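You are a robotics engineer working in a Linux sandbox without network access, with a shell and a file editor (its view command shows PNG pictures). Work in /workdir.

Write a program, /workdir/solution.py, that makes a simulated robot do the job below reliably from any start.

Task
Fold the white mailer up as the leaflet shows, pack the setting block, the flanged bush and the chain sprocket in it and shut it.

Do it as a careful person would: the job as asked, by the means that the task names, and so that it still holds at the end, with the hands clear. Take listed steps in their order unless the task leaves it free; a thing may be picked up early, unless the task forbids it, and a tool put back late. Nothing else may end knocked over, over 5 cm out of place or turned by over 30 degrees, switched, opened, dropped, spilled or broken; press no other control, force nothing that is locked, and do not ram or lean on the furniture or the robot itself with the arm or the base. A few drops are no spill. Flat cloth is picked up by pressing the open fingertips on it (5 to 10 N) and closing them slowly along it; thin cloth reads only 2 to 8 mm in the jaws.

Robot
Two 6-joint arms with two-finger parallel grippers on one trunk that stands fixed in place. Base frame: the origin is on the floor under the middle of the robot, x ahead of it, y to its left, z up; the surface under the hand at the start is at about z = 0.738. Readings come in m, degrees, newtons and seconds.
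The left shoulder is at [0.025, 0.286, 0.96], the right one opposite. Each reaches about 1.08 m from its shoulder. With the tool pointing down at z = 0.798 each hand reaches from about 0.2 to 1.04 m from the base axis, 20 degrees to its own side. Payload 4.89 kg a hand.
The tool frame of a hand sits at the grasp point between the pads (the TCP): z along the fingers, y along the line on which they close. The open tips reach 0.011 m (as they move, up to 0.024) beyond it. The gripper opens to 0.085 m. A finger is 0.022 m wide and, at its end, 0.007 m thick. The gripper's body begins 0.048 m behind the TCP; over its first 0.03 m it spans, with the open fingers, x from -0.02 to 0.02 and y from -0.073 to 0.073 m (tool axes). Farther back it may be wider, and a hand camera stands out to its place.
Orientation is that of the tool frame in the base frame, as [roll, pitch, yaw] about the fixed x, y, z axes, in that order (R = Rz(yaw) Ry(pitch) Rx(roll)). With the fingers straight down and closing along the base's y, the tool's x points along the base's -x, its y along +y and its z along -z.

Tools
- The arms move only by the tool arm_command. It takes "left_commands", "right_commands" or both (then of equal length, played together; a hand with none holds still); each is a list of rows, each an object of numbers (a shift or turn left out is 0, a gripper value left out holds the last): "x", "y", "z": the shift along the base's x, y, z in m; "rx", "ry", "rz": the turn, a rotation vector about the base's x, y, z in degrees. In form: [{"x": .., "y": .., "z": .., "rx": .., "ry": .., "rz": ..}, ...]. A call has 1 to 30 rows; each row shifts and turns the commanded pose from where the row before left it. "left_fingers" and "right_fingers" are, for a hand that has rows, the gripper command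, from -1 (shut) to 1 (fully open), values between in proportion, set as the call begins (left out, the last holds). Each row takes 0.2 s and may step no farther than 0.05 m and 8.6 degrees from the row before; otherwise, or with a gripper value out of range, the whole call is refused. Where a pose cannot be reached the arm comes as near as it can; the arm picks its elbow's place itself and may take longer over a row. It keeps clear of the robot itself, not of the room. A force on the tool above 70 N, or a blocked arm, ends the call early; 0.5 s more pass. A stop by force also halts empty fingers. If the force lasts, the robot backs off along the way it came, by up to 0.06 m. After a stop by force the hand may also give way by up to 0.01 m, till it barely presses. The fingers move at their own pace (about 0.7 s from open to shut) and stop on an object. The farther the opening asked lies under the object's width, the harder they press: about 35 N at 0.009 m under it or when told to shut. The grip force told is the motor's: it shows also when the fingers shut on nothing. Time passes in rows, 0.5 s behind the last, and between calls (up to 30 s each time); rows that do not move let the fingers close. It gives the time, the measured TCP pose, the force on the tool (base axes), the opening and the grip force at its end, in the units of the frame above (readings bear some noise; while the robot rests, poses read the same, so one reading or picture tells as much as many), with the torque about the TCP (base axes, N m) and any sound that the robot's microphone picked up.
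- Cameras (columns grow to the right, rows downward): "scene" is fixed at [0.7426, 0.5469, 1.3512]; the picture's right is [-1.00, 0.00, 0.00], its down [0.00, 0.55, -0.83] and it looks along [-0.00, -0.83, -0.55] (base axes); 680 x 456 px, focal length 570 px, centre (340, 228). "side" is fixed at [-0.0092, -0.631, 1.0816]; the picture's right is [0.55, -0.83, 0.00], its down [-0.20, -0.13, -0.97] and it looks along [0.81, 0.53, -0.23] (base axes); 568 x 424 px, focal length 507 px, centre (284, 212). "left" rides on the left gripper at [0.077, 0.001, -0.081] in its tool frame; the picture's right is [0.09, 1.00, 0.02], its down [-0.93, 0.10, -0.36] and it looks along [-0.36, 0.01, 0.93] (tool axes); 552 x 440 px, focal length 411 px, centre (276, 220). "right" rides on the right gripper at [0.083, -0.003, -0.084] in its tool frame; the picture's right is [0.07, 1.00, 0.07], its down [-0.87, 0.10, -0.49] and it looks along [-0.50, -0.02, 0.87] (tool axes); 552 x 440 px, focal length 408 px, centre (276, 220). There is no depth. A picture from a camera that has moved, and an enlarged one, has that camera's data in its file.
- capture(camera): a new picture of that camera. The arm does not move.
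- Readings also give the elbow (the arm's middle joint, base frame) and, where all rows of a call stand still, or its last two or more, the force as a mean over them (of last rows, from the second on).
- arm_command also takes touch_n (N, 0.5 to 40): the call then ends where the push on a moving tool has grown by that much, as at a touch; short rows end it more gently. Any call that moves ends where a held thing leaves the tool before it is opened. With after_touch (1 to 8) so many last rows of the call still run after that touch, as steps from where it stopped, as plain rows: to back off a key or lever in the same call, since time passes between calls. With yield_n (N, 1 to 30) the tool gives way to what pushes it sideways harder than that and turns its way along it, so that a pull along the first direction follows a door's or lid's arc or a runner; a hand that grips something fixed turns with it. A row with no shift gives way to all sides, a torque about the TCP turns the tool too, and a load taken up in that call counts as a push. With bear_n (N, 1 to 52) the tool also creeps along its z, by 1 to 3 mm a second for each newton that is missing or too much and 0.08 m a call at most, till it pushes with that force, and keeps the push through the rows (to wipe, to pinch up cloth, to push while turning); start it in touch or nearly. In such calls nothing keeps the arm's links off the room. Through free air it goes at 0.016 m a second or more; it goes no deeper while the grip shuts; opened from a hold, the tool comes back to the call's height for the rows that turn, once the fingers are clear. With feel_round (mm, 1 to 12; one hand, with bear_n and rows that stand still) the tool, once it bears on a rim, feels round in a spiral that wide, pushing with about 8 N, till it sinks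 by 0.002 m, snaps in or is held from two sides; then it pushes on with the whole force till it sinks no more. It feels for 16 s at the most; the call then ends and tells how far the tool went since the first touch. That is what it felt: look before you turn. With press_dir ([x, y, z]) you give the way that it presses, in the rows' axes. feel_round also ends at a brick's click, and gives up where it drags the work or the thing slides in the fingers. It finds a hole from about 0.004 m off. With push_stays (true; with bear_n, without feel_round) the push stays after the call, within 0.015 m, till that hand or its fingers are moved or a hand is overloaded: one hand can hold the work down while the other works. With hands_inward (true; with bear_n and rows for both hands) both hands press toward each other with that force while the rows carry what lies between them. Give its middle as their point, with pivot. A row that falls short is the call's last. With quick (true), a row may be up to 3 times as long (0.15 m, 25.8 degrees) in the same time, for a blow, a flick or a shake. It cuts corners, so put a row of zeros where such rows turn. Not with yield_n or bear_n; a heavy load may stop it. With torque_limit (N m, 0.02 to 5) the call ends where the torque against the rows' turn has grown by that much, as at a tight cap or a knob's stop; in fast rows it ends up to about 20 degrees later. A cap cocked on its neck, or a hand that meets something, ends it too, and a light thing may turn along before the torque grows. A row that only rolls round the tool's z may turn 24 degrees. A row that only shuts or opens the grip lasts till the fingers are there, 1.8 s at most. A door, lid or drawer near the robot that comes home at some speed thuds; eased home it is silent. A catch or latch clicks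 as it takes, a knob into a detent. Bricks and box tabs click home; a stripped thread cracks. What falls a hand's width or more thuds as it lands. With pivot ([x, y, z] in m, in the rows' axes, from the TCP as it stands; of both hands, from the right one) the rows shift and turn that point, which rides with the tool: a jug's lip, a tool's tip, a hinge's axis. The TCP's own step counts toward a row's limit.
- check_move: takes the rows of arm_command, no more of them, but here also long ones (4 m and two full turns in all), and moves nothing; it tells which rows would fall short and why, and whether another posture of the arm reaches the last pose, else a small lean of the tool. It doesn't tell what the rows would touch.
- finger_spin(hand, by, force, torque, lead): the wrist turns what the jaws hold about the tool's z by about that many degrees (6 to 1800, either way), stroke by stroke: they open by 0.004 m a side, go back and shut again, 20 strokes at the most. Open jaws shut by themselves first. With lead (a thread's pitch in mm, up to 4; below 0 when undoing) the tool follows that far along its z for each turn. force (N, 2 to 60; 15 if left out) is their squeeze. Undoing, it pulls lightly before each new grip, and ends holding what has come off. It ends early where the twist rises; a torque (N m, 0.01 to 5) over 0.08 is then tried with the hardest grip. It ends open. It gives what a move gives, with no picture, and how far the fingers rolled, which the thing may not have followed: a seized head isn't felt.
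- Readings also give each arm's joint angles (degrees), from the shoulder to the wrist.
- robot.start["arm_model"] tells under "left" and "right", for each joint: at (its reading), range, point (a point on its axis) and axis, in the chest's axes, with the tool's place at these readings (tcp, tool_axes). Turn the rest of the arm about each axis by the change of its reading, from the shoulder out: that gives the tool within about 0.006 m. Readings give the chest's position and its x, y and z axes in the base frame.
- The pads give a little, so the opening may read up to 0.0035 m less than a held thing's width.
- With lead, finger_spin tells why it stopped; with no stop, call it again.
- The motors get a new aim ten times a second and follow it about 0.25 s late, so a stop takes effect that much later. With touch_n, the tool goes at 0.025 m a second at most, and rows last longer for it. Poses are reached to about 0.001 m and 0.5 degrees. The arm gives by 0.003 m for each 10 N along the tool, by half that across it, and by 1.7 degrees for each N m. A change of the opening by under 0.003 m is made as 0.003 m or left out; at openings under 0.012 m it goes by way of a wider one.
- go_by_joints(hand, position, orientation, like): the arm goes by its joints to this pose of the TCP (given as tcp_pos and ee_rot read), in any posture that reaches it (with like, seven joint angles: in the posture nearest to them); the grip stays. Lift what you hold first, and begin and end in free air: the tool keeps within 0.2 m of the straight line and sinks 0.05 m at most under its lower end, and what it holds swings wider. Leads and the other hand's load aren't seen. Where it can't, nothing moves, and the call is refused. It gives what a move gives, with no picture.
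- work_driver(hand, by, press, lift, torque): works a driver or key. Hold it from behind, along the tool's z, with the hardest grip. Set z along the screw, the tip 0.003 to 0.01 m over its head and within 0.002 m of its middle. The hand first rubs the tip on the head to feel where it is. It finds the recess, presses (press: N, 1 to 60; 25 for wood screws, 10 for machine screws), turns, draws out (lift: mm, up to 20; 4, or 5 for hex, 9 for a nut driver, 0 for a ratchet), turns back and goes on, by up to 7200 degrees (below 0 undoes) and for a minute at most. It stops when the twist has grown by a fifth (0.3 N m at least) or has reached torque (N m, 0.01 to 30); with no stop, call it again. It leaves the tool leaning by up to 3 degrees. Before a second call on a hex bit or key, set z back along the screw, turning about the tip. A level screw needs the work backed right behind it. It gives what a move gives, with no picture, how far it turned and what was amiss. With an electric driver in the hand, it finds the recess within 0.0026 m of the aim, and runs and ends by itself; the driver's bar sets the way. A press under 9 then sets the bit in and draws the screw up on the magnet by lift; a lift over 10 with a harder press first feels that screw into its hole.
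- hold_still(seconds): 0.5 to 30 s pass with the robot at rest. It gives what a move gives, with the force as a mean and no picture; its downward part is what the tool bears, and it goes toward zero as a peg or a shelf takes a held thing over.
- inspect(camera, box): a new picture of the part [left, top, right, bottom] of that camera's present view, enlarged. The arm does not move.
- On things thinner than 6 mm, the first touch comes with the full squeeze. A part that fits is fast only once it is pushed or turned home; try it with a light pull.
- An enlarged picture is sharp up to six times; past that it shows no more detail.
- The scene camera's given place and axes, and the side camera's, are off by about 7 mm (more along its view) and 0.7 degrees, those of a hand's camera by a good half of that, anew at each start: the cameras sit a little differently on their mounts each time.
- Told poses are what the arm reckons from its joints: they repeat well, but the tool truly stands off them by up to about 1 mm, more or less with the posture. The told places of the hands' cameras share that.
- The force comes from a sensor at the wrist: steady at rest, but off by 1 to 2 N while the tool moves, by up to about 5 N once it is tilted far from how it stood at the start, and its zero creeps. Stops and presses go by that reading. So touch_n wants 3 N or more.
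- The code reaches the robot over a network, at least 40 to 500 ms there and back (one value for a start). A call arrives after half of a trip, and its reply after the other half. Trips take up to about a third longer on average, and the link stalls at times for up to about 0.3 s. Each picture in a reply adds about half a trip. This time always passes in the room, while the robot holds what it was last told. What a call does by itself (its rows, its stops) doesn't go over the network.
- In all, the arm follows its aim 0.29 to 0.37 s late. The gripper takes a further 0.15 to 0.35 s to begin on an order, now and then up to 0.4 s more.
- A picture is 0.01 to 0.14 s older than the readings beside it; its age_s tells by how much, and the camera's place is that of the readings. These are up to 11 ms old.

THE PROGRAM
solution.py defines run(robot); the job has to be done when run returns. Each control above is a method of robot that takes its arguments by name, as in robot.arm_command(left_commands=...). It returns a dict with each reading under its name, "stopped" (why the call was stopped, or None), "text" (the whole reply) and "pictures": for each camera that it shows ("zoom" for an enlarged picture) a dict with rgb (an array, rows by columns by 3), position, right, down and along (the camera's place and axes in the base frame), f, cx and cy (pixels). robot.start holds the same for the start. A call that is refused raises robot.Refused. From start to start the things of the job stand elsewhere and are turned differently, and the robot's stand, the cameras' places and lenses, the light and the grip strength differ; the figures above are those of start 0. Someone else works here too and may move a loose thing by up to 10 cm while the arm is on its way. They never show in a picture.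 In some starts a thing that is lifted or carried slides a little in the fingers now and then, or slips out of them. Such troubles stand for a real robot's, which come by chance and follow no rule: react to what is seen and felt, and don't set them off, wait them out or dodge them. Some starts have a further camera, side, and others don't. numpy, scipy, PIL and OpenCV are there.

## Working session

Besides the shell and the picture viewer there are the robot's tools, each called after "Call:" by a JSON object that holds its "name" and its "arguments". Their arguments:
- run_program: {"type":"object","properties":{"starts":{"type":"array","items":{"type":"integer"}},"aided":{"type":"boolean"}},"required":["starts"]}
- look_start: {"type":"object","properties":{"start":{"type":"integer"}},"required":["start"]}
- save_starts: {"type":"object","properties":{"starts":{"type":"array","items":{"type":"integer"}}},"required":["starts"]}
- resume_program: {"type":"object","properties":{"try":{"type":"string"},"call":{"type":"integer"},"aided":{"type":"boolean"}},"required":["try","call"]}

Start 0 reads:
time_s: 0.0
left_tcp_pos: [0.5374, 0.1566, 1.0268]
left_ee_rot: [180.0, 0.0, 179.9]
left_force: [0.0, 0.0, 0.0]
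left_wrist_torque: [0.0, 0.0, 0.0]
left_gripper_width: 0.0851
left_grip_force: 0.2
left_joint angles: [14.7, 7.2, 0.0, 99.5, 106.8, 90.1, 14.5]
left_elbow: [0.11, 0.4, 1.3821]
right_tcp_pos: [0.536, -0.3249, 1.0311]
right_ee_rot: [-180.0, 0.1, -180.0]
right_force: [0.0, 0.0, 0.0]
right_wrist_torque: [0.0, 0.0, 0.0]
right_gripper_width: 0.0851
right_grip_force: 0.0
right_joint angles: [-4.7, -1.3, 0.0, 107.9, 106.6, 90.0, -4.7]
right_elbow: [0.0509, -0.4119, 1.3851]
chest position: [0.0, -0.0, 0.96]
chest axes: [[1.0, 0.0, 0.0], [0.0, 1.0, 0.0], [0.0, 0.0, 1.0]]
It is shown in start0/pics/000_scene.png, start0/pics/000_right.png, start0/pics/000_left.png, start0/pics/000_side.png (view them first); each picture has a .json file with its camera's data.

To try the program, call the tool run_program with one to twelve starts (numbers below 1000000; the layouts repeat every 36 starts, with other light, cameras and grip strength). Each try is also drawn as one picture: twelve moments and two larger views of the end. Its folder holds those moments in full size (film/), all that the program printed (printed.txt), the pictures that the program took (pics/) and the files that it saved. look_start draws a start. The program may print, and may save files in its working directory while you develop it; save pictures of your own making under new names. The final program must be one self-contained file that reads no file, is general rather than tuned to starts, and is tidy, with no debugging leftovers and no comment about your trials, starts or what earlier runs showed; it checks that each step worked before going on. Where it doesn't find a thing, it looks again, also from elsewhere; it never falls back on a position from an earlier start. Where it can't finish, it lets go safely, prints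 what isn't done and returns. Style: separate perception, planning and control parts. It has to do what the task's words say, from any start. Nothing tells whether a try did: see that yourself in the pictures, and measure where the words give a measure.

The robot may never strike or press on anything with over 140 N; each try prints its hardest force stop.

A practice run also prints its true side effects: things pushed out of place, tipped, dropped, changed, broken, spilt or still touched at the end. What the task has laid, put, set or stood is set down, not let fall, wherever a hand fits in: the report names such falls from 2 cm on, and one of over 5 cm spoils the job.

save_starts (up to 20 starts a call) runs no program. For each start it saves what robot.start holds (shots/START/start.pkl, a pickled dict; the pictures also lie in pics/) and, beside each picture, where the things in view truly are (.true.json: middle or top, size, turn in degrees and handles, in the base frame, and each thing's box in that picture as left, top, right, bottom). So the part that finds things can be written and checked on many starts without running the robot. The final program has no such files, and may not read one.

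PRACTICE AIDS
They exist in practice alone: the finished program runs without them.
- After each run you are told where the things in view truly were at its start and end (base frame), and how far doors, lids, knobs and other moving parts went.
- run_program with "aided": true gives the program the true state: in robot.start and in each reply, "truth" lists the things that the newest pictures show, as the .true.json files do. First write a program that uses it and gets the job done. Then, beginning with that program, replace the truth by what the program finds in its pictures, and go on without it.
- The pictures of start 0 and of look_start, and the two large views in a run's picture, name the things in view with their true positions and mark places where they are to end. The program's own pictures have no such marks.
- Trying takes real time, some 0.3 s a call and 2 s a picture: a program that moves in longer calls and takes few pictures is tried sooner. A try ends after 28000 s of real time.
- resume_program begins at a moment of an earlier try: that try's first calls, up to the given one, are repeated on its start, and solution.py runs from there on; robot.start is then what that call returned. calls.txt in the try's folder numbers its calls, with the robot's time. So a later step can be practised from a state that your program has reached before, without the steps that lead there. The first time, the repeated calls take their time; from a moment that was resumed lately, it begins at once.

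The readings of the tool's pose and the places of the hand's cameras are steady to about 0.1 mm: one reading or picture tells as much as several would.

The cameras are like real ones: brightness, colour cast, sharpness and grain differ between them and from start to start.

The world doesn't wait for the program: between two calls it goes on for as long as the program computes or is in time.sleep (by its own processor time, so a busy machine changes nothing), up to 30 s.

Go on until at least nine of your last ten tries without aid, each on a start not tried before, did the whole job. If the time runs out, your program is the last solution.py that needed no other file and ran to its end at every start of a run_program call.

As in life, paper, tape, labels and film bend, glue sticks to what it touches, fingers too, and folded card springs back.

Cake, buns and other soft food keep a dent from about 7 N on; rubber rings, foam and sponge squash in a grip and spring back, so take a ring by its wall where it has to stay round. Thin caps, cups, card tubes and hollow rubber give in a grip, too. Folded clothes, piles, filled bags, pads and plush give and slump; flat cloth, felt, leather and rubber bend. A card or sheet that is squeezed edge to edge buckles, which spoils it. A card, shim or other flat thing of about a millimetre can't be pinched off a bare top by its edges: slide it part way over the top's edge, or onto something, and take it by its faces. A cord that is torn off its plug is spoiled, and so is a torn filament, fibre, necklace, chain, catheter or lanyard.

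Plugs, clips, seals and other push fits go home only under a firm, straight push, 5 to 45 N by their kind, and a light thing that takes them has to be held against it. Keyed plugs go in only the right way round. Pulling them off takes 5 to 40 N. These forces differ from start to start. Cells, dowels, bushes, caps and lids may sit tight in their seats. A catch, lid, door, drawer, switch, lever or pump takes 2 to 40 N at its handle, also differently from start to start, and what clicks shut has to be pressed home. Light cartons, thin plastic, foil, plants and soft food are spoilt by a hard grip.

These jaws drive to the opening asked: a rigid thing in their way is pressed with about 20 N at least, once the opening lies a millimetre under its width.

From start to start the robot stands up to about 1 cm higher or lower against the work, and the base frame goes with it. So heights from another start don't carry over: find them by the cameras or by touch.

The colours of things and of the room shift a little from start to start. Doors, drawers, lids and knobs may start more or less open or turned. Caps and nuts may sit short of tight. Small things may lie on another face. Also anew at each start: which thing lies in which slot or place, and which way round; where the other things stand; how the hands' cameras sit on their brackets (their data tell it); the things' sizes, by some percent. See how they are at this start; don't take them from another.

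```bash
cd /workdir; ls -laR . | head -50; for f in start0/pics/*.json; do echo $f; cat $f; echo; done; nproc; free -g; python3 -V
```

```text
.:
total 16
drwxr-xr-x  4 agent agent 4096 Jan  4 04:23 .
drwxr-xr-x 22 root  root  4096 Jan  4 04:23 ..
drwxr-xr-x  2 agent agent 4096 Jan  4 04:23 pics
drwxr-xr-x  3 agent agent 4096 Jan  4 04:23 start0

./pics:
total 8
drwxr-xr-x 2 agent agent 4096 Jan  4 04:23 .
drwxr-xr-x 4 agent agent 4096 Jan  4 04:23 ..

./start0:
total 12
drwxr-xr-x 3 agent agent 4096 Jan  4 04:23 .
drwxr-xr-x 4 agent agent 4096 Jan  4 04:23 ..
drwxr-xr-x 2 agent agent 4096 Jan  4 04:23 pics

./start0/pics:
total 1640
drwxr-xr-x 2 agent agent   4096 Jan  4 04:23 .
drwxr-xr-x 3 agent agent   4096 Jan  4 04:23 ..
-rw-r--r-- 1 agent agent    196 Jan  1  1970 000_left.json
-rw-r--r-- 1 agent agent 360304 Jan  1  1970 000_left.png
-rw-r--r-- 1 agent agent    200 Jan  1  1970 000_right.json
-rw-r--r-- 1 agent agent 314745 Jan  1  1970 000_right.png
-rw-r--r-- 1 agent agent    193 Jan  1  1970 000_scene.json
-rw-r--r-- 1 agent agent 562642 Jan  1  1970 000_scene.png
-rw-r--r-- 1 agent agent    197 Jan  1  1970 000_side.json
-rw-r--r-- 1 agent agent 412579 Jan  1  1970 000_side.png
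start0/pics/000_left.json
{"position": [0.4603, 0.1585, 1.109], "right": [-0.09, 0.9957, -0.0254], "down": [0.9295, 0.0931, 0.3568], "along": [0.3576, 0.0084, -0.9338], "f": 410.9, "cx": 276.0, "cy": 220.0, "age_s": 0.046}
start0/pics/000_right.json
{"position": [0.453, -0.3281, 1.1147], "right": [-0.0703, 0.9952, -0.0685], "down": [0.8652, 0.0951, 0.4924], "along": [0.4965, -0.0246, -0.8677], "f": 407.5, "cx": 276.0, "cy": 220.0, "age_s": 0.021}
start0/pics/000_scene.json
{"position": [0.7426, 0.5469, 1.3512], "right": [-1.0, 0.0038, 0.0], "down": [0.0021, 0.554, -0.8325], "along": [-0.0032, -0.8325, -0.554], "f": 569.8, "cx": 340.0, "cy": 228.0, "age_s": 0.019}
start0/pics/000_side.json
{"position": [-0.0092, -0.631, 1.0816], "right": [0.5502, -0.835, 0.0], "down": [-0.1961, -0.1292, -0.972], "along": [0.8117, 0.5348, -0.2349], "f": 506.7, "cx": 284.0, "cy": 212.0, "age_s": 0.041}
2
               total        used        free      shared  buff/cache   available
Mem:               3           0           3           0           0           3
Swap:              0           0           0
Python 3.13.15
```

View /workdir/start0/pics/000_scene.png

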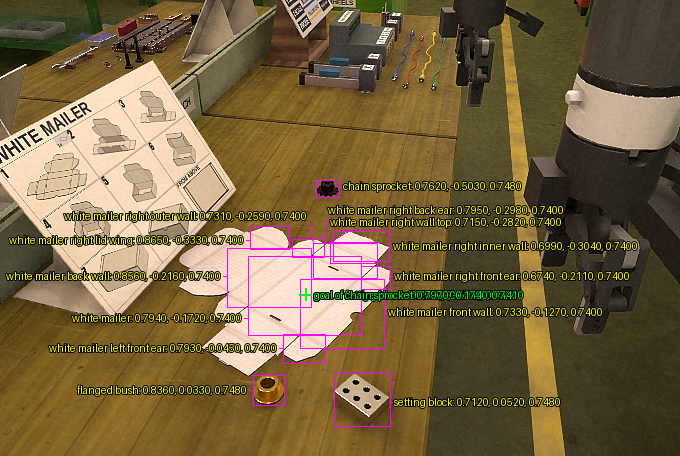

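View /workdir/start0/pics/000_right.png

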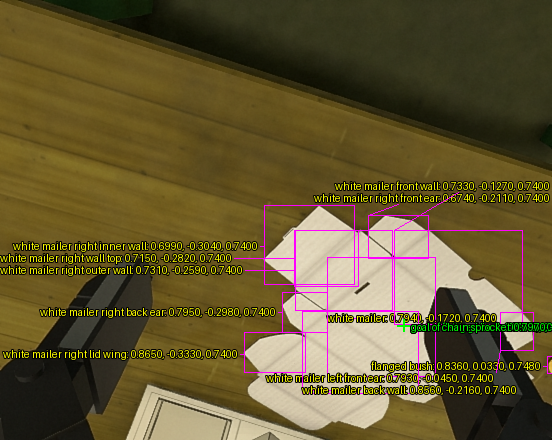

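View /workdir/start0/pics/000_left.png

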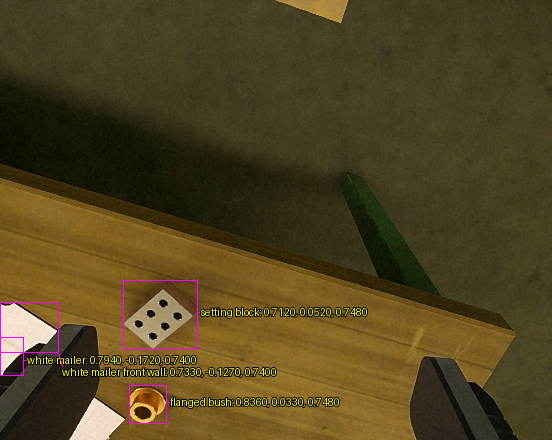

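View /workdir/start0/pics/000_side.png

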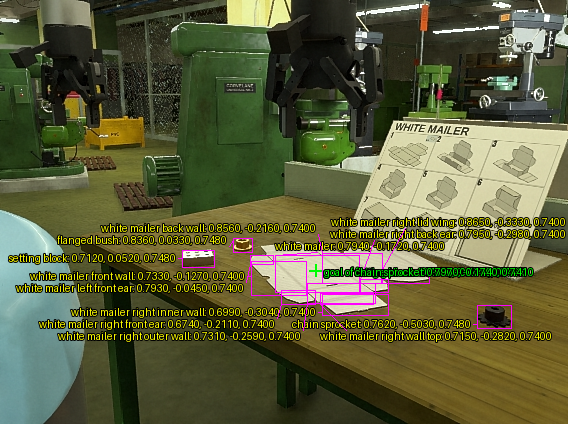

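Call:
{"name": "save_starts", "arguments": {"starts": [0,1,2,3,4,5,6,7,8,9,10,11,12,13,14,15,16,17,18,19]}}

```text
shots/0: start.pkl, pics/000_scene.true.json, pics/000_right.true.json, pics/000_left.true.json, pics/000_side.true.json
shots/1: start.pkl, pics/000_scene.true.json, pics/000_right.true.json, pics/000_left.true.json, pics/000_side.true.json
shots/2: start.pkl, pics/000_scene.true.json, pics/000_right.true.json, pics/000_left.true.json, pics/000_side.true.json
shots/3: start.pkl, pics/000_scene.true.json, pics/000_right.true.json, pics/000_left.true.json, pics/000_side.true.json
shots/4: start.pkl, pics/000_scene.true.json, pics/000_right.true.json, pics/000_left.true.json, pics/000_side.true.json
shots/5: start.pkl, pics/000_scene.true.json, pics/000_right.true.json, pics/000_left.true.json, pics/000_side.true.json
shots/6: start.pkl, pics/000_scene.true.json, pics/000_right.true.json, pics/000_left.true.json, pics/000_side.true.json
shots/7: start.pkl, pics/000_scene.true.json, pics/000_right.true.json, pics/000_left.true.json, pics/000_side.true.json
shots/8: start.pkl, pics/000_scene.true.json, pics/000_right.true.json, pics/000_left.true.json, pics/000_side.true.json
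shots/9: start.pkl, pics/000_scene.true.json, pics/000_right.true.json, pics/000_left.true.json, pics/000_side.true.json
shots/10: start.pkl, pics/000_scene.true.json, pics/000_right.true.json, pics/000_left.true.json, pics/000_side.true.json
shots/11: start.pkl, pics/000_scene.true.json, pics/000_right.true.json, pics/000_left.true.json, pics/000_side.true.json
shots/12: start.pkl, pics/000_scene.true.json, pics/000_right.true.json, pics/000_left.true.json, pics/000_side.true.json
shots/13: start.pkl, pics/000_scene.true.json, pics/000_right.true.json, pics/000_left.true.json, pics/000_side.true.json
shots/14: start.pkl, pics/000_scene.true.json, pics/000_right.true.json, pics/000_left.true.json, pics/000_side.true.json
shots/15: start.pkl, pics/000_scene.true.json, pics/000_right.true.json, pics/000_left.true.json, pics/000_side.true.json
shots/16: start.pkl, pics/000_scene.true.json, pics/000_right.true.json, pics/000_left.true.json, pics/000_side.true.json
shots/17: start.pkl, pics/000_scene.true.json, pics/000_right.true.json, pics/000_left.true.json, pics/000_side.true.json
shots/18: start.pkl, pics/000_scene.true.json, pics/000_right.true.json, pics/000_left.true.json, pics/000_side.true.json
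shots/19: start.pkl, pics/000_scene.true.json, pics/000_right.true.json, pics/000_left.true.json, pics/000_side.true.json
```

Call:
{"name": "save_starts", "arguments": {"starts": [20,21,22,23,24,25,26,27,28,29,30,31,32,33,34,35]}}

```text
shots/20: start.pkl, pics/000_scene.true.json, pics/000_right.true.json, pics/000_left.true.json, pics/000_side.true.json
shots/21: start.pkl, pics/000_scene.true.json, pics/000_right.true.json, pics/000_left.true.json, pics/000_side.true.json
shots/22: start.pkl, pics/000_scene.true.json, pics/000_right.true.json, pics/000_left.true.json, pics/000_side.true.json
shots/23: start.pkl, pics/000_scene.true.json, pics/000_right.true.json, pics/000_left.true.json, pics/000_side.true.json
shots/24: start.pkl, pics/000_scene.true.json, pics/000_right.true.json, pics/000_left.true.json, pics/000_side.true.json
shots/25: start.pkl, pics/000_scene.true.json, pics/000_right.true.json, pics/000_left.true.json, pics/000_side.true.json
shots/26: start.pkl, pics/000_scene.true.json, pics/000_right.true.json, pics/000_left.true.json, pics/000_side.true.json
shots/27: start.pkl, pics/000_scene.true.json, pics/000_right.true.json, pics/000_left.true.json, pics/000_side.true.json
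shots/28: start.pkl, pics/000_scene.true.json, pics/000_right.true.json, pics/000_left.true.json, pics/000_side.true.json
shots/29: start.pkl, pics/000_scene.true.json, pics/000_right.true.json, pics/000_left.true.json, pics/000_side.true.json
shots/30: start.pkl, pics/000_scene.true.json, pics/000_right.true.json, pics/000_left.true.json, pics/000_side.true.json
shots/31: start.pkl, pics/000_scene.true.json, pics/000_right.true.json, pics/000_left.true.json, pics/000_side.true.json
shots/32: start.pkl, pics/000_scene.true.json, pics/000_right.true.json, pics/000_left.true.json, pics/000_side.true.json
shots/33: start.pkl, pics/000_scene.true.json, pics/000_right.true.json, pics/000_left.true.json, pics/000_side.true.json
shots/34: start.pkl, pics/000_scene.true.json, pics/000_right.true.json, pics/000_left.true.json, pics/000_side.true.json
shots/35: start.pkl, pics/000_scene.true.json, pics/000_right.true.json, pics/000_left.true.json, pics/000_side.true.json
```

```bash
cd /workdir; ls shots/0 shots/0/pics; cat shots/0/pics/000_scene.true.json; echo; python3 -c "
import pickle
d=pickle.load(open('shots/0/start.pkl','rb'))
for k,v in d.items():
    if k=='pictures':
        for c,p in v.items(): print(c,{a:(b.shape if hasattr(b,'shape') else b) for a,b in p.items()})
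    else: print(k,':',v)
"; pip list 2>/dev/null
```

```text
shots/0:
pics
start.pkl

shots/0/pics:
000_left.json
000_left.png
000_left.true.json
000_right.json
000_right.png
000_right.true.json
000_scene.json
000_scene.png
000_scene.true.json
000_side.json
000_side.png
000_side.true.json
{"time_s": 0.0, "things": [{"name": "white mailer", "centre": [0.794, -0.172, 0.74], "size": [0.166, 0.103, 0.003], "yaw": -126.0, "tilt": 0, "foot_top_z": [0.738, 0.741], "box": [248, 256, 361, 335]}, {"name": "setting block", "centre": [0.712, 0.052, 0.748], "size": [0.06, 0.041, 0.02], "yaw": 137.0, "tilt": 0, "foot_top_z": [0.738, 0.758], "box": [334, 373, 390, 426]}, {"name": "white mailer inside", "top": [0.797, -0.174, 0.741], "size": [0.122, 0.076], "yaw": -126.0}, {"name": "flanged bush", "centre": [0.836, 0.033, 0.748], "size": [0.042, 0.042, 0.02], "yaw": -114.0, "tilt": 0, "foot_top_z": [0.738, 0.758], "box": [253, 375, 284, 405]}, {"name": "chain sprocket", "centre": [0.762, -0.503, 0.748], "size": [0.046, 0.046, 0.021], "yaw": 171.0, "tilt": 0, "foot_top_z": [0.738, 0.759], "box": [316, 180, 339, 197]}, {"name": "white mailer right inner wall", "centre": [0.699, -0.304, 0.74], "handles": [[0.689, -0.317, 0.74]], "moves": "turns", "axis": [-0.81, 0.59, 0.0], "pivot": [0.713, -0.284, 0.74], "now": 0.0, "shut_open": [90.0, 0.0], "box": [333, 231, 389, 261]}, {"name": "white mailer right front ear", "centre": [0.674, -0.211, 0.74], "handles": [[0.667, -0.227, 0.74]], "moves": "turns", "axis": [-0.81, 0.59, 0.0], "pivot": [0.685, -0.191, 0.74], "now": -0.0, "shut_open": [90.0, 0.0], "box": [361, 266, 390, 289]}, {"name": "white mailer right wall top", "centre": [0.715, -0.282, 0.74], "moves": "turns", "axis": [-0.81, 0.59, 0.0], "pivot": [0.717, -0.279, 0.74], "now": -0.0, "shut_open":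 [90.0, 0.0], "box": [330, 242, 377, 263]}, {"name": "white mailer right outer wall", "centre": [0.731, -0.259, 0.74], "moves": "turns", "axis": [-0.81, 0.59, 0.0], "pivot": [0.745, -0.239, 0.74], "now": -0.0, "shut_open": [90.0, 0.0], "box": [313, 243, 377, 278]}, {"name": "white mailer right back ear", "centre": [0.795, -0.298, 0.74], "handles": [[0.782, -0.31, 0.74]], "moves": "turns", "axis": [-0.81, 0.59, 0.0], "pivot": [0.81, -0.281, 0.74], "now": 0.0, "shut_open": [90.0, 0.0], "box": [292, 239, 324, 257]}, {"name": "white mailer front wall", "centre": [0.733, -0.127, 0.74], "moves": "turns", "axis": [0.59, 0.81, 0.0], "pivot": [0.752, -0.141, 0.74], "now": 0.0, "shut_open": [90.0, 0.0], "box": [300, 279, 384, 348]}, {"name": "white mailer left front ear", "centre": [0.793, -0.045, 0.74], "handles": [[0.807, -0.033, 0.74]], "moves": "turns", "axis": [0.81, -0.59, 0.0], "pivot": [0.779, -0.062, 0.74], "now": -0.0, "shut_open": [90.0, 0.0], "box": [283, 334, 325, 363]}, {"name": "white mailer right lid wing", "centre": [0.865, -0.333, 0.74], "handles": [[0.865, -0.351, 0.74]], "moves": "turns", "axis": [-0.81, 0.59, 0.0], "pivot": [0.873, -0.317, 0.74], "now": 0.0, "shut_open": [90.0, 0.0], "box": [250, 226, 289, 249]}, {"name": "white mailer back wall", "centre": [0.856, -0.216, 0.74], "moves": "turns", "axis": [-0.59, -0.81, 0.0], "pivot": [0.836, -0.202, 0.74], "now": -0.0, "shut_open": [90.0, 0.0], "box": [227, 248, 311, 307]}]}
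stopped : None
text : time_s: 0.0
left_tcp_pos: [0.5374, 0.1566, 1.0268]
left_ee_rot: [180.0, 0.0, 179.9]
left_force: [0.0, 0.0, 0.0]
left_wrist_torque: [0.0, 0.0, 0.0]
left_gripper_width: 0.0851
left_grip_force: 0.2
left_joint angles: [14.7, 7.2, 0.0, 99.5, 106.8, 90.1, 14.5]
left_elbow: [0.11, 0.4, 1.3821]
right_tcp_pos: [0.536, -0.3249, 1.0311]
right_ee_rot: [-180.0, 0.1, -180.0]
right_force: [0.0, 0.0, 0.0]
right_wrist_torque: [0.0, 0.0, 0.0]
right_gripper_width: 0.0851
right_grip_force: 0.0
right_joint angles: [-4.7, -1.3, 0.0, 107.9, 106.6, 90.0, -4.7]
right_elbow: [0.0509, -0.4119, 1.3851]
chest position: [0.0, -0.0, 0.96]
chest axes: [[1.0, 0.0, 0.0], [0.0, 1.0, 0.0], [0.0, 0.0, 1.0]]
time_s : 0.0
left_tcp_pos : [0.5374, 0.1566, 1.0268]
left_ee_rot : [180.0, 0.0, 179.9]
left_force : [0.0, 0.0, 0.0]
left_wrist_torque : [0.0, 0.0, 0.0]
left_gripper_width : 0.0851
left_grip_force : 0.2
left_joint angles : [14.7, 7.2, 0.0, 99.5, 106.8, 90.1, 14.5]
left_elbow : [0.11, 0.4, 1.3821]
right_tcp_pos : [0.536, -0.3249, 1.0311]
right_ee_rot : [-180.0, 0.1, -180.0]
right_force : [0.0, 0.0, 0.0]
right_wrist_torque : [0.0, 0.0, 0.0]
right_gripper_width : 0.0851
right_grip_force : 0.0
right_joint angles : [-4.7, -1.3, 0.0, 107.9, 106.6, 90.0, -4.7]
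right_elbow : [0.0509, -0.4119, 1.3851]
chest position : [0.0, -0.0, 0.96]
chest axes : [[1.0, 0.0, 0.0], [0.0, 1.0, 0.0], [0.0, 0.0, 1.0]]
scene {'position': (3,), 'right': (3,), 'down': (3,), 'along': (3,), 'f': 569.8, 'cx': 340.0, 'cy': 228.0, 'age_s': 0.019, 'rgb': (456, 680, 3)}
right {'position': (3,), 'right': (3,), 'down': (3,), 'along': (3,), 'f': 407.5, 'cx': 276.0, 'cy': 220.0, 'age_s': 0.021, 'rgb': (440, 552, 3)}
left {'position': (3,), 'right': (3,), 'down': (3,), 'along': (3,), 'f': 410.9, 'cx': 276.0, 'cy': 220.0, 'age_s': 0.046, 'rgb': (440, 552, 3)}
side {'position': (3,), 'right': (3,), 'down': (3,), 'along': (3,), 'f': 506.7, 'cx': 284.0, 'cy': 212.0, 'age_s': 0.041, 'rgb': (424, 568, 3)}
arm_model : {'left': {'at': [14.68, 7.2, 0.0, 99.54, 106.76, 90.05, 14.54], 'range': [[-170.0, 170.0], [-95.0, 112.0], [0.0, 0.0], [2.0, 164.0], [-66.0, 273.0], [-170.0, 170.0], [-175.0, 175.0]], 'point': [[0.06, 0.42, 0.0], [0.025, 0.2865, 0.0], [0.025, 0.2865, 0.0], [0.1098, 0.3997, 0.4216], [0.4729, 0.3046, 0.3088], [0.4407, 0.1817, 0.3088], [0.5375, 0.1565, 0.2088]], 'axis': [[0.0, 0.0, -1.0], [0.2534, 0.9674, 0.0], [0.0, 0.0, 0.0], [0.2534, 0.9674, 0.0], [-0.2534, -0.9674, 0.0], [0.9674, -0.2534, 0.0004], [-0.0006, -0.0008, 1.0]], 'slides': [False, False, False, False, False, False, False], 'tcp': [0.5376, 0.1566, 0.0668], 'tool_axes': [[-1.0, 0.0024, -0.0006], [0.0024, 1.0, 0.0008], [0.0006, 0.0008, -1.0]]}, 'right': {'at': [-4.73, -1.29, 0.0, 107.86, 106.64, 90.0, -4.72], 'range': [[-170.0, 170.0], [-95.0, 112.0], [0.0, 0.0], [2.0, 164.0], [-66.0, 273.0], [-170.0, 170.0], [-175.0, 175.0]], 'point': [[0.06, -0.42, 0.0], [0.0714, -0.2825, 0.0], [0.0714, -0.2825, 0.0], [0.051, -0.4122, 0.4249], [0.4255, -0.4432, 0.3131], [0.4359, -0.3166, 0.3131], [0.5357, -0.3249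, 0.2132]], 'axis': [[0.0, 0.0, 1.0], [0.0824, 0.9966, 0.0], [0.0, 0.0, 0.0], [0.0824, 0.9966, 0.0], [-0.0824, -0.9966, 0.0], [-0.9966, 0.0824, -0.0011], [0.0011, -0.0001, -1.0]], 'slides': [False, False, False, False, False, False, False], 'tcp': [0.5359, -0.3249, 0.0711], 'tool_axes': [[-1.0, 0.0001, -0.0011], [0.0001, 1.0, -0.0001], [0.0011, -0.0001, -1.0]]}}
```

```bash
cd /workdir; mkdir -p w; cat > w/mont.py <<'E'
import pickle,sys,numpy as np,cv2
cam=sys.argv[1]; ids=[int(a) for a in sys.argv[3:]]
ims=[]
for i in ids:
    d=pickle.load(open(f'shots/{i}/start.pkl','rb'))
    im=d['pictures'][cam]['rgb'][:,:,::-1].copy()
    im=cv2.resize(im,(680,456))
    cv2.putText(im,str(i),(5,25),0,1,(0,255,255),2)
    ims.append(im)
while len(ims)%3: ims.append(ims[0]*0)
cv2.imwrite(sys.argv[2],np.vstack([np.hstack(ims[i:i+3]) for i in range(0,len(ims),3)]))
E
python3 w/mont.py scene w/m0.png 0 1 2 3 4 5 6 7 8
python3 - <<'E'
import json,pickle
for i in range(36):
    th={}
    for c in ['scene','left','right','side']:
        try:
            for t in json.load(open(f'shots/{i}/pics/000_{c}.true.json'))['things']: th[t['name']]=t
        except Exception as e: pass
    d=pickle.load(open(f'shots/{i}/start.pkl','rb'))
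    m=th['white mailer']
    print(i,m['centre'],m['size'],m['yaw'],'|',*[ (n.split()[-1],t['centre'],t['size'],t.get('tilt')) for n,t in th.items() if not n.startswith('white')], d['pictures']['scene']['position'], len(d['pictures']))
E
```

```text
0 [0.794, -0.172, 0.74] [0.166, 0.103, 0.003] -126.0 | ('block', [0.712, 0.052, 0.748], [0.06, 0.041, 0.02], 0) ('bush', [0.836, 0.033, 0.748], [0.042, 0.042, 0.02], 0) ('sprocket', [0.762, -0.503, 0.748], [0.046, 0.046, 0.021], 0) [0.7426 0.5469 1.3512] 4
1 [0.786, -0.014, 0.736] [0.166, 0.103, 0.003] 117.0 | ('block', [0.981, 0.16, 0.744], [0.054, 0.036, 0.019], 0) ('bush', [0.64, -0.335, 0.745], [0.039, 0.039, 0.021], 0) ('sprocket', [0.999, 0.094, 0.743], [0.048, 0.048, 0.018], 0) [ 0.4998 -0.6991  1.3583] 4
2 [0.813, 0.107, 0.749] [0.166, 0.103, 0.003] 119.0 | ('block', [0.927, -0.237, 0.757], [0.053, 0.036, 0.019], 0) ('bush', [0.813, 0.333, 0.757], [0.04, 0.04, 0.02], 0) ('sprocket', [0.637, 0.185, 0.757], [0.049, 0.049, 0.019], 0) [ 0.5819 -0.5594  1.5325] 4
3 [0.805, 0.123, 0.744] [0.166, 0.103, 0.003] 57.0 | ('block', [0.946, 0.418, 0.753], [0.053, 0.036, 0.02], 0) ('bush', [0.804, 0.324, 0.753], [0.039, 0.039, 0.02], 0) ('sprocket', [0.847, -0.275, 0.752], [0.047, 0.047, 0.018], 0) [0.4883 0.7509 1.4138] 4
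4 [0.869, 0.131, 0.732] [0.166, 0.103, 0.003] 93.0 | ('block', [0.689, -0.247, 0.739], [0.06, 0.041, 0.018], 0) ('bush', [0.681, 0.271, 0.74], [0.04, 0.04, 0.02], 0) ('sprocket', [0.773, 0.338, 0.74], [0.046, 0.046, 0.02], 0) [ 0.6706 -0.5491  1.5532] 4
5 [0.807, -0.12, 0.733] [0.166, 0.103, 0.003] 81.0 | ('block', [1.015, 0.195, 0.742], [0.059, 0.04, 0.02], 0) ('bush', [0.84, 0.233, 0.741], [0.041, 0.041, 0.019], 0) ('sprocket', [0.782, -0.335, 0.741], [0.051, 0.051, 0.018], 0) [0.89   0.6882 1.3105] 4
6 [0.759, 0.001, 0.737] [0.166, 0.103, 0.003] -95.0 | ('block', [0.861, 0.27, 0.746], [0.059, 0.04, 0.02], 0) ('bush', [0.678, -0.256, 0.745], [0.043, 0.043, 0.02], 0) ('sprocket', [0.748, 0.228, 0.744], [0.052, 0.052, 0.018], 0) [ 0.5482 -0.9227  1.5515] 4
7 [0.738, 0.024, 0.747] [0.166, 0.103, 0.003] -106.0 | ('block', [0.929, 0.189, 0.756], [0.057, 0.038, 0.02], 0) ('bush', [0.969, -0.182, 0.756], [0.041, 0.041, 0.021], 0) ('sprocket', [0.688, 0.291, 0.755], [0.051, 0.051, 0.018], 0) [0.517  1.0567 1.5451] 4
8 [0.726, 0.14, 0.733] [0.166, 0.103, 0.003] -48.0 | ('block', [0.707, 0.44, 0.741], [0.053, 0.036, 0.018], 0) ('bush', [0.905, -0.056, 0.741], [0.04, 0.04, 0.019], 0) ('sprocket', [0.793, 0.458, 0.742], [0.052, 0.052, 0.02], 0) [ 0.8369 -0.4262  1.4438] 4
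9 [0.743, -0.326, 0.737] [0.166, 0.103, 0.003] -2.0 | ('block', [0.744, -0.534, 0.745], [0.054, 0.037, 0.019], 0) ('bush', [0.838, 0.142, 0.745], [0.041, 0.041, 0.019], 0) ('sprocket', [0.815, -0.005, 0.745], [0.053, 0.053, 0.02], 0) [0.7859 0.3803 1.5411] 4
10 [0.761, -0.049, 0.748] [0.166, 0.103, 0.003] -49.0 | ('block', [0.884, 0.178, 0.756], [0.053, 0.036, 0.02], 0) ('bush', [0.877, -0.248, 0.757], [0.04, 0.04, 0.02], 0) ('sprocket', [0.748, 0.36, 0.756], [0.048, 0.048, 0.02], 0) [0.3842 0.4447 1.5513] 4
11 [0.74, 0.026, 0.741] [0.166, 0.103, 0.003] 172.0 | ('block', [0.651, 0.231, 0.749], [0.06, 0.04, 0.019], 0) ('bush', [0.833, 0.32, 0.75], [0.04, 0.04, 0.021], 0) ('sprocket', [1.027, -0.237, 0.749], [0.047, 0.047, 0.018], 0) [ 0.7165 -1.0294  1.6063] 4
12 [0.776, 0.251, 0.745] [0.166, 0.103, 0.003] 130.0 | ('block', [0.831, 0.431, 0.753], [0.06, 0.04, 0.018], 0) ('bush', [0.87, 0.515, 0.753], [0.04, 0.04, 0.019], 0) ('sprocket', [0.764, -0.048, 0.753], [0.049, 0.049, 0.019], 0) [ 0.8281 -0.5149  1.3415] 4
13 [0.792, 0.178, 0.742] [0.166, 0.103, 0.003] -95.0 | ('block', [0.895, 0.413, 0.751], [0.058, 0.04, 0.021], 0) ('bush', [0.71, 0.4, 0.75], [0.037, 0.037, 0.019], 0) ('sprocket', [0.975, -0.293, 0.75], [0.046, 0.046, 0.018], 0) [0.7185 0.7397 1.5072] 4
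14 [0.803, -0.184, 0.742] [0.166, 0.103, 0.003] 14.0 | ('block', [0.92, 0.071, 0.751], [0.055, 0.038, 0.02], 0) ('bush', [0.847, -0.301, 0.751], [0.039, 0.039, 0.02], 0) ('sprocket', [0.862, 0.209, 0.751], [0.051, 0.051, 0.021], 0) [ 0.5992 -0.7062  1.4417] 4
15 [0.785, 0.011, 0.743] [0.166, 0.103, 0.003] -121.0 | ('block', [0.832, 0.259, 0.751], [0.057, 0.038, 0.018], 0) ('bush', [0.776, -0.208, 0.752], [0.04, 0.04, 0.02], 0) ('sprocket', [0.965, 0.105, 0.751], [0.053, 0.053, 0.019], 0) [0.3819 0.9524 1.4941] 4
16 [0.748, 0.048, 0.748] [0.166, 0.103, 0.003] -71.0 | ('block', [1.016, 0.165, 0.755], [0.052, 0.035, 0.018], 0) ('bush', [0.695, -0.262, 0.756], [0.039, 0.039, 0.02], 0) ('sprocket', [0.78, 0.263, 0.756], [0.045, 0.045, 0.02], 0) [0.6389 0.8628 1.7812] 4
17 [0.802, -0.019, 0.739] [0.166, 0.103, 0.003] 33.0 | ('block', [0.924, 0.349, 0.748], [0.054, 0.037, 0.02], 0) ('bush', [0.833, -0.35, 0.748], [0.038, 0.038, 0.02], 0) ('sprocket', [0.825, 0.211, 0.747], [0.048, 0.048, 0.018], 0) [ 0.5363 -0.6601  1.4817] 4
18 [0.77, 0.145, 0.739] [0.166, 0.103, 0.003] -96.0 | ('block', [0.827, -0.098, 0.748], [0.054, 0.037, 0.02], 0) ('bush', [0.781, 0.546, 0.747], [0.04, 0.04, 0.019], 0) ('sprocket', [0.827, 0.479, 0.747], [0.048, 0.048, 0.019], 0) [ 0.7144 -0.5194  1.3968] 4
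19 [0.752, 0.075, 0.743] [0.166, 0.103, 0.003] -107.0 | ('block', [0.764, 0.295, 0.751], [0.052, 0.035, 0.018], 0) ('bush', [0.833, 0.307, 0.753], [0.039, 0.039, 0.021], 0) ('sprocket', [0.807, -0.352, 0.751], [0.049, 0.049, 0.018], 0) [ 0.5857 -1.0501  1.5623] 4
20 [0.736, 0.183, 0.733] [0.166, 0.103, 0.003] -59.0 | ('block', [0.837, 0.511, 0.742], [0.06, 0.041, 0.02], 0) ('bush', [0.836, -0.073, 0.742], [0.042, 0.042, 0.02], 0) ('sprocket', [0.766, 0.415, 0.741], [0.05, 0.05, 0.018], 0) [ 0.6122 -0.4221  1.4129] 4
21 [0.744, 0.07, 0.738] [0.166, 0.103, 0.003] 17.0 | ('block', [0.756, -0.153, 0.745], [0.058, 0.039, 0.018], 0) ('bush', [0.815, 0.409, 0.746], [0.043, 0.043, 0.019], 0) ('sprocket', [0.753, 0.356, 0.745], [0.048, 0.048, 0.018], 0) [ 0.5579 -0.4313  1.5333] 4
22 [0.782, 0.046, 0.75] [0.166, 0.103, 0.003] -4.0 | ('block', [0.743, 0.463, 0.757], [0.053, 0.036, 0.018], 0) ('bush', [0.633, 0.413, 0.759], [0.038, 0.038, 0.021], 0) ('sprocket', [0.914, -0.101, 0.758], [0.051, 0.051, 0.019], 0) [ 0.8223 -0.5292  1.3384] 4
23 [0.774, 0.074, 0.741] [0.166, 0.103, 0.003] -5.0 | ('block', [0.929, -0.208, 0.75], [0.057, 0.039, 0.02], 0) ('bush', [0.61, 0.241, 0.749], [0.04, 0.04, 0.019], 0) ('sprocket', [0.665, 0.29, 0.749], [0.047, 0.047, 0.018], 0) [0.6169 0.7564 1.3992] 4
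24 [0.781, -0.071, 0.735] [0.166, 0.103, 0.003] -106.0 | ('block', [0.828, 0.196, 0.743], [0.057, 0.039, 0.019], 0) ('bush', [0.849, 0.366, 0.743], [0.039, 0.039, 0.019], 0) ('sprocket', [0.942, -0.344, 0.743], [0.046, 0.046, 0.02], 0) [ 0.8082 -0.7535  1.365 ] 4
25 [0.713, -0.022, 0.741] [0.166, 0.103, 0.003] -85.0 | ('block', [0.789, 0.254, 0.75], [0.057, 0.039, 0.02], 0) ('bush', [0.926, -0.166, 0.749], [0.04, 0.04, 0.019], 0) ('sprocket', [0.857, 0.243, 0.749], [0.047, 0.047, 0.019], 0) [ 0.6817 -0.5498  1.515 ] 4
26 [0.766, -0.077, 0.738] [0.166, 0.103, 0.003] -122.0 | ('block', [0.675, -0.434, 0.745], [0.055, 0.038, 0.018], 0) ('bush', [0.977, 0.169, 0.747], [0.039, 0.039, 0.02], 0) ('sprocket', [0.933, 0.104, 0.746], [0.046, 0.046, 0.018], 0) [ 1.1114 -0.613   1.6047] 4
27 [0.798, -0.154, 0.75] [0.166, 0.103, 0.003] -136.0 | ('block', [0.814, -0.442, 0.757], [0.06, 0.04, 0.018], 0) ('bush', [0.852, 0.212, 0.759], [0.037, 0.037, 0.021], 0) ('sprocket', [0.846, 0.273, 0.757], [0.051, 0.051, 0.018], 0) [0.6399 0.9837 1.5348] 4
28 [0.739, -0.076, 0.746] [0.166, 0.103, 0.003] -87.0 | ('block', [0.897, 0.148, 0.754], [0.055, 0.037, 0.019], 0) ('bush', [0.927, -0.371, 0.754], [0.041, 0.041, 0.02], 0) ('sprocket', [0.758, 0.278, 0.755], [0.052, 0.052, 0.02], 0) [0.6854 0.7407 1.3815] 4
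29 [0.712, -0.044, 0.742] [0.166, 0.103, 0.003] -122.0 | ('block', [0.727, -0.377, 0.75], [0.055, 0.037, 0.02], 0) ('bush', [0.851, 0.269, 0.751], [0.041, 0.041, 0.021], 0) ('sprocket', [0.868, 0.175, 0.749], [0.049, 0.049, 0.018], 0) [ 0.4519 -0.7169  1.456 ] 4
30 [0.727, 0.284, 0.747] [0.166, 0.103, 0.003] 139.0 | ('block', [0.922, -0.091, 0.755], [0.058, 0.039, 0.02], 0) ('bush', [0.688, 0.599, 0.754], [0.043, 0.043, 0.018], 0) ('sprocket', [0.78, 0.602, 0.755], [0.048, 0.048, 0.019], 0) [ 0.6203 -0.4752  1.4623] 4
31 [0.795, -0.048, 0.749] [0.166, 0.103, 0.003] 95.0 | ('block', [0.812, -0.287, 0.757], [0.058, 0.039, 0.02], 0) ('bush', [0.759, 0.303, 0.757], [0.039, 0.039, 0.019], 0) ('sprocket', [0.817, 0.186, 0.757], [0.045, 0.045, 0.02], 0) [0.4929 0.9482 1.5479] 4
32 [0.756, 0.122, 0.747] [0.166, 0.103, 0.003] -114.0 | ('block', [0.786, 0.423, 0.756], [0.06, 0.041, 0.021], 0) ('bush', [0.912, -0.095, 0.756], [0.039, 0.039, 0.019], 0) ('sprocket', [0.676, 0.319, 0.756], [0.047, 0.047, 0.019], 0) [ 0.7347 -0.7554  1.6179] 4
33 [0.784, 0.2, 0.75] [0.166, 0.103, 0.003] -116.0 | ('block', [0.686, -0.068, 0.757], [0.058, 0.04, 0.018], 0) ('bush', [0.799, 0.417, 0.758], [0.041, 0.041, 0.02], 0) ('sprocket', [0.75, 0.527, 0.758], [0.048, 0.048, 0.019], 0) [0.4114 0.8934 1.4139] 4
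34 [0.782, -0.126, 0.74] [0.166, 0.103, 0.003] 51.0 | ('block', [0.888, 0.163, 0.748], [0.053, 0.036, 0.019], 0) ('bush', [0.776, -0.431, 0.749], [0.041, 0.041, 0.02], 0) ('sprocket', [0.898, 0.242, 0.748], [0.051, 0.051, 0.02], 0) [0.3323 0.7821 1.5891] 4
35 [0.769, -0.152, 0.751] [0.166, 0.103, 0.003] 0.0 | ('block', [0.643, 0.2, 0.759], [0.052, 0.035, 0.019], 0) ('bush', [0.639, 0.026, 0.759], [0.038, 0.038, 0.019], 0) ('sprocket', [0.862, -0.313, 0.76], [0.047, 0.047, 0.02], 0) [ 0.3079 -0.651   1.4229] 4
```

View /workdir/w/m0.png

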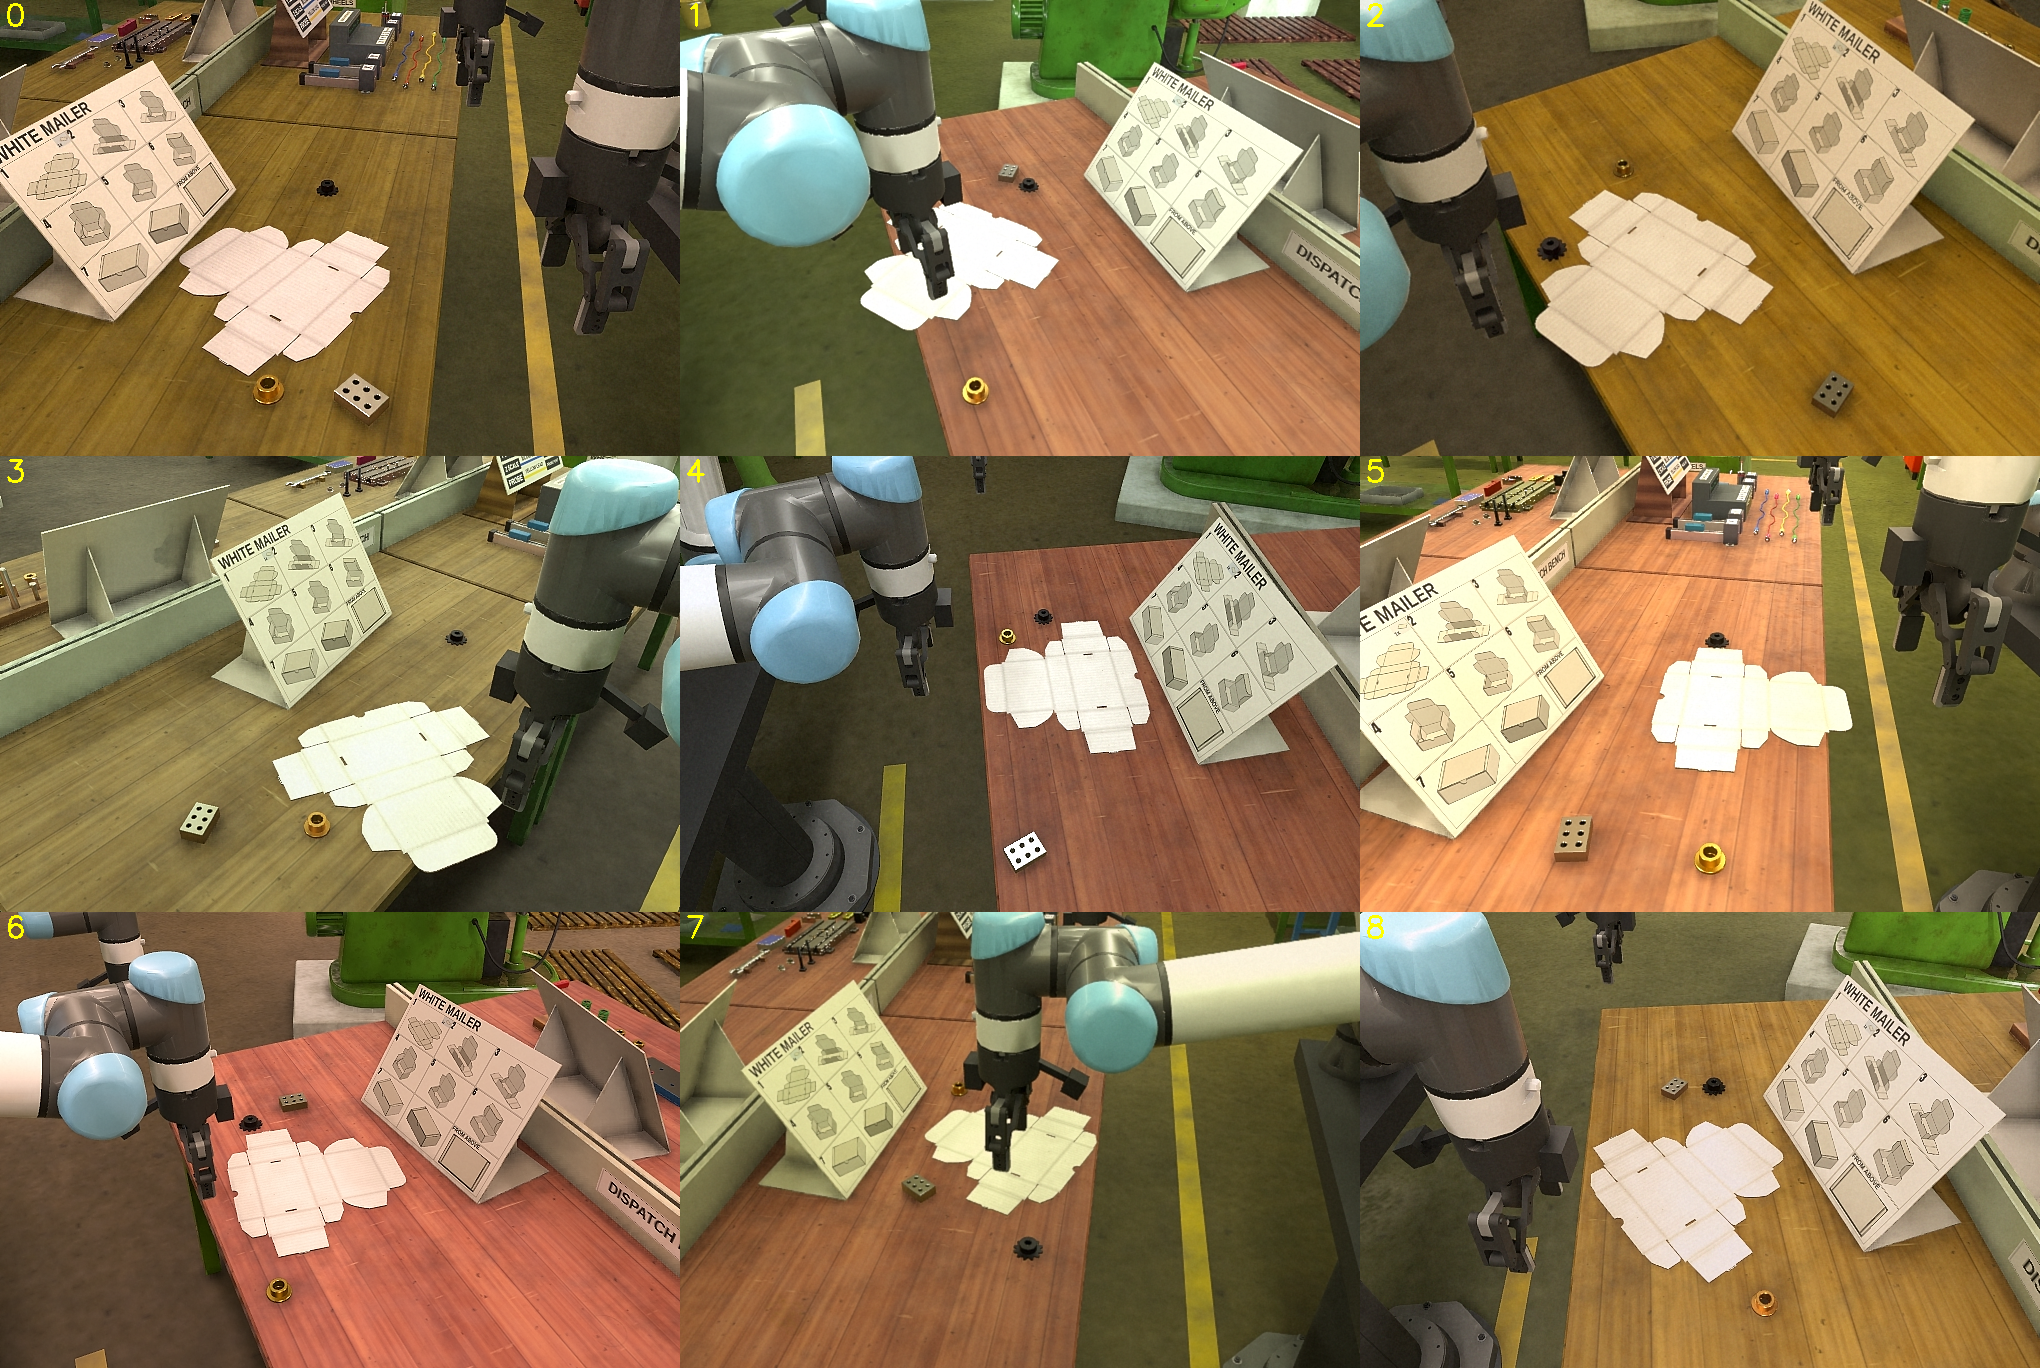

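```bash
cd /workdir; python3 w/mont.py scene w/m1.png 9 10 11 12 14 17 21 22 35
cat > solution.py <<'E'
import numpy as np, cv2, pickle
def save(r,name):
    for c,p in r['pictures'].items():
        cv2.imwrite(f'{name}_{c}.png',p['rgb'][:,:,::-1])
def run(robot):
    s=robot.start
    print([ (t) for t in s['truth']] if 'truth' in s else None)
    print([a for a in dir(robot) if not a.startswith('__')])
    r=robot.inspect(camera='side',box=[350,110,568,270]); print(r['text']); save(r,'leaf')
    r=robot.inspect(camera='side',box=[380,125,470,195]); save(r,'leaf1')
    r=robot.inspect(camera='side',box=[440,125,530,195]); save(r,'leaf2')
    r=robot.arm_command(right_commands=[{'x':0.02,'y':0.015}]*10); print(r['text']); print(r.keys()); print(r['pictures'].keys()); save(r,'a')
    r=robot.capture(camera='right'); print(r['text']); save(r,'b')
    r=robot.arm_command(right_commands=[{'ry':-4,'x':0.008,'y':-0.015,'rz':-2}]*10); print(r['text']); save(r,'c')
    r=robot.capture(camera='right'); save(r,'d')
E
```

```text
(no output)
```

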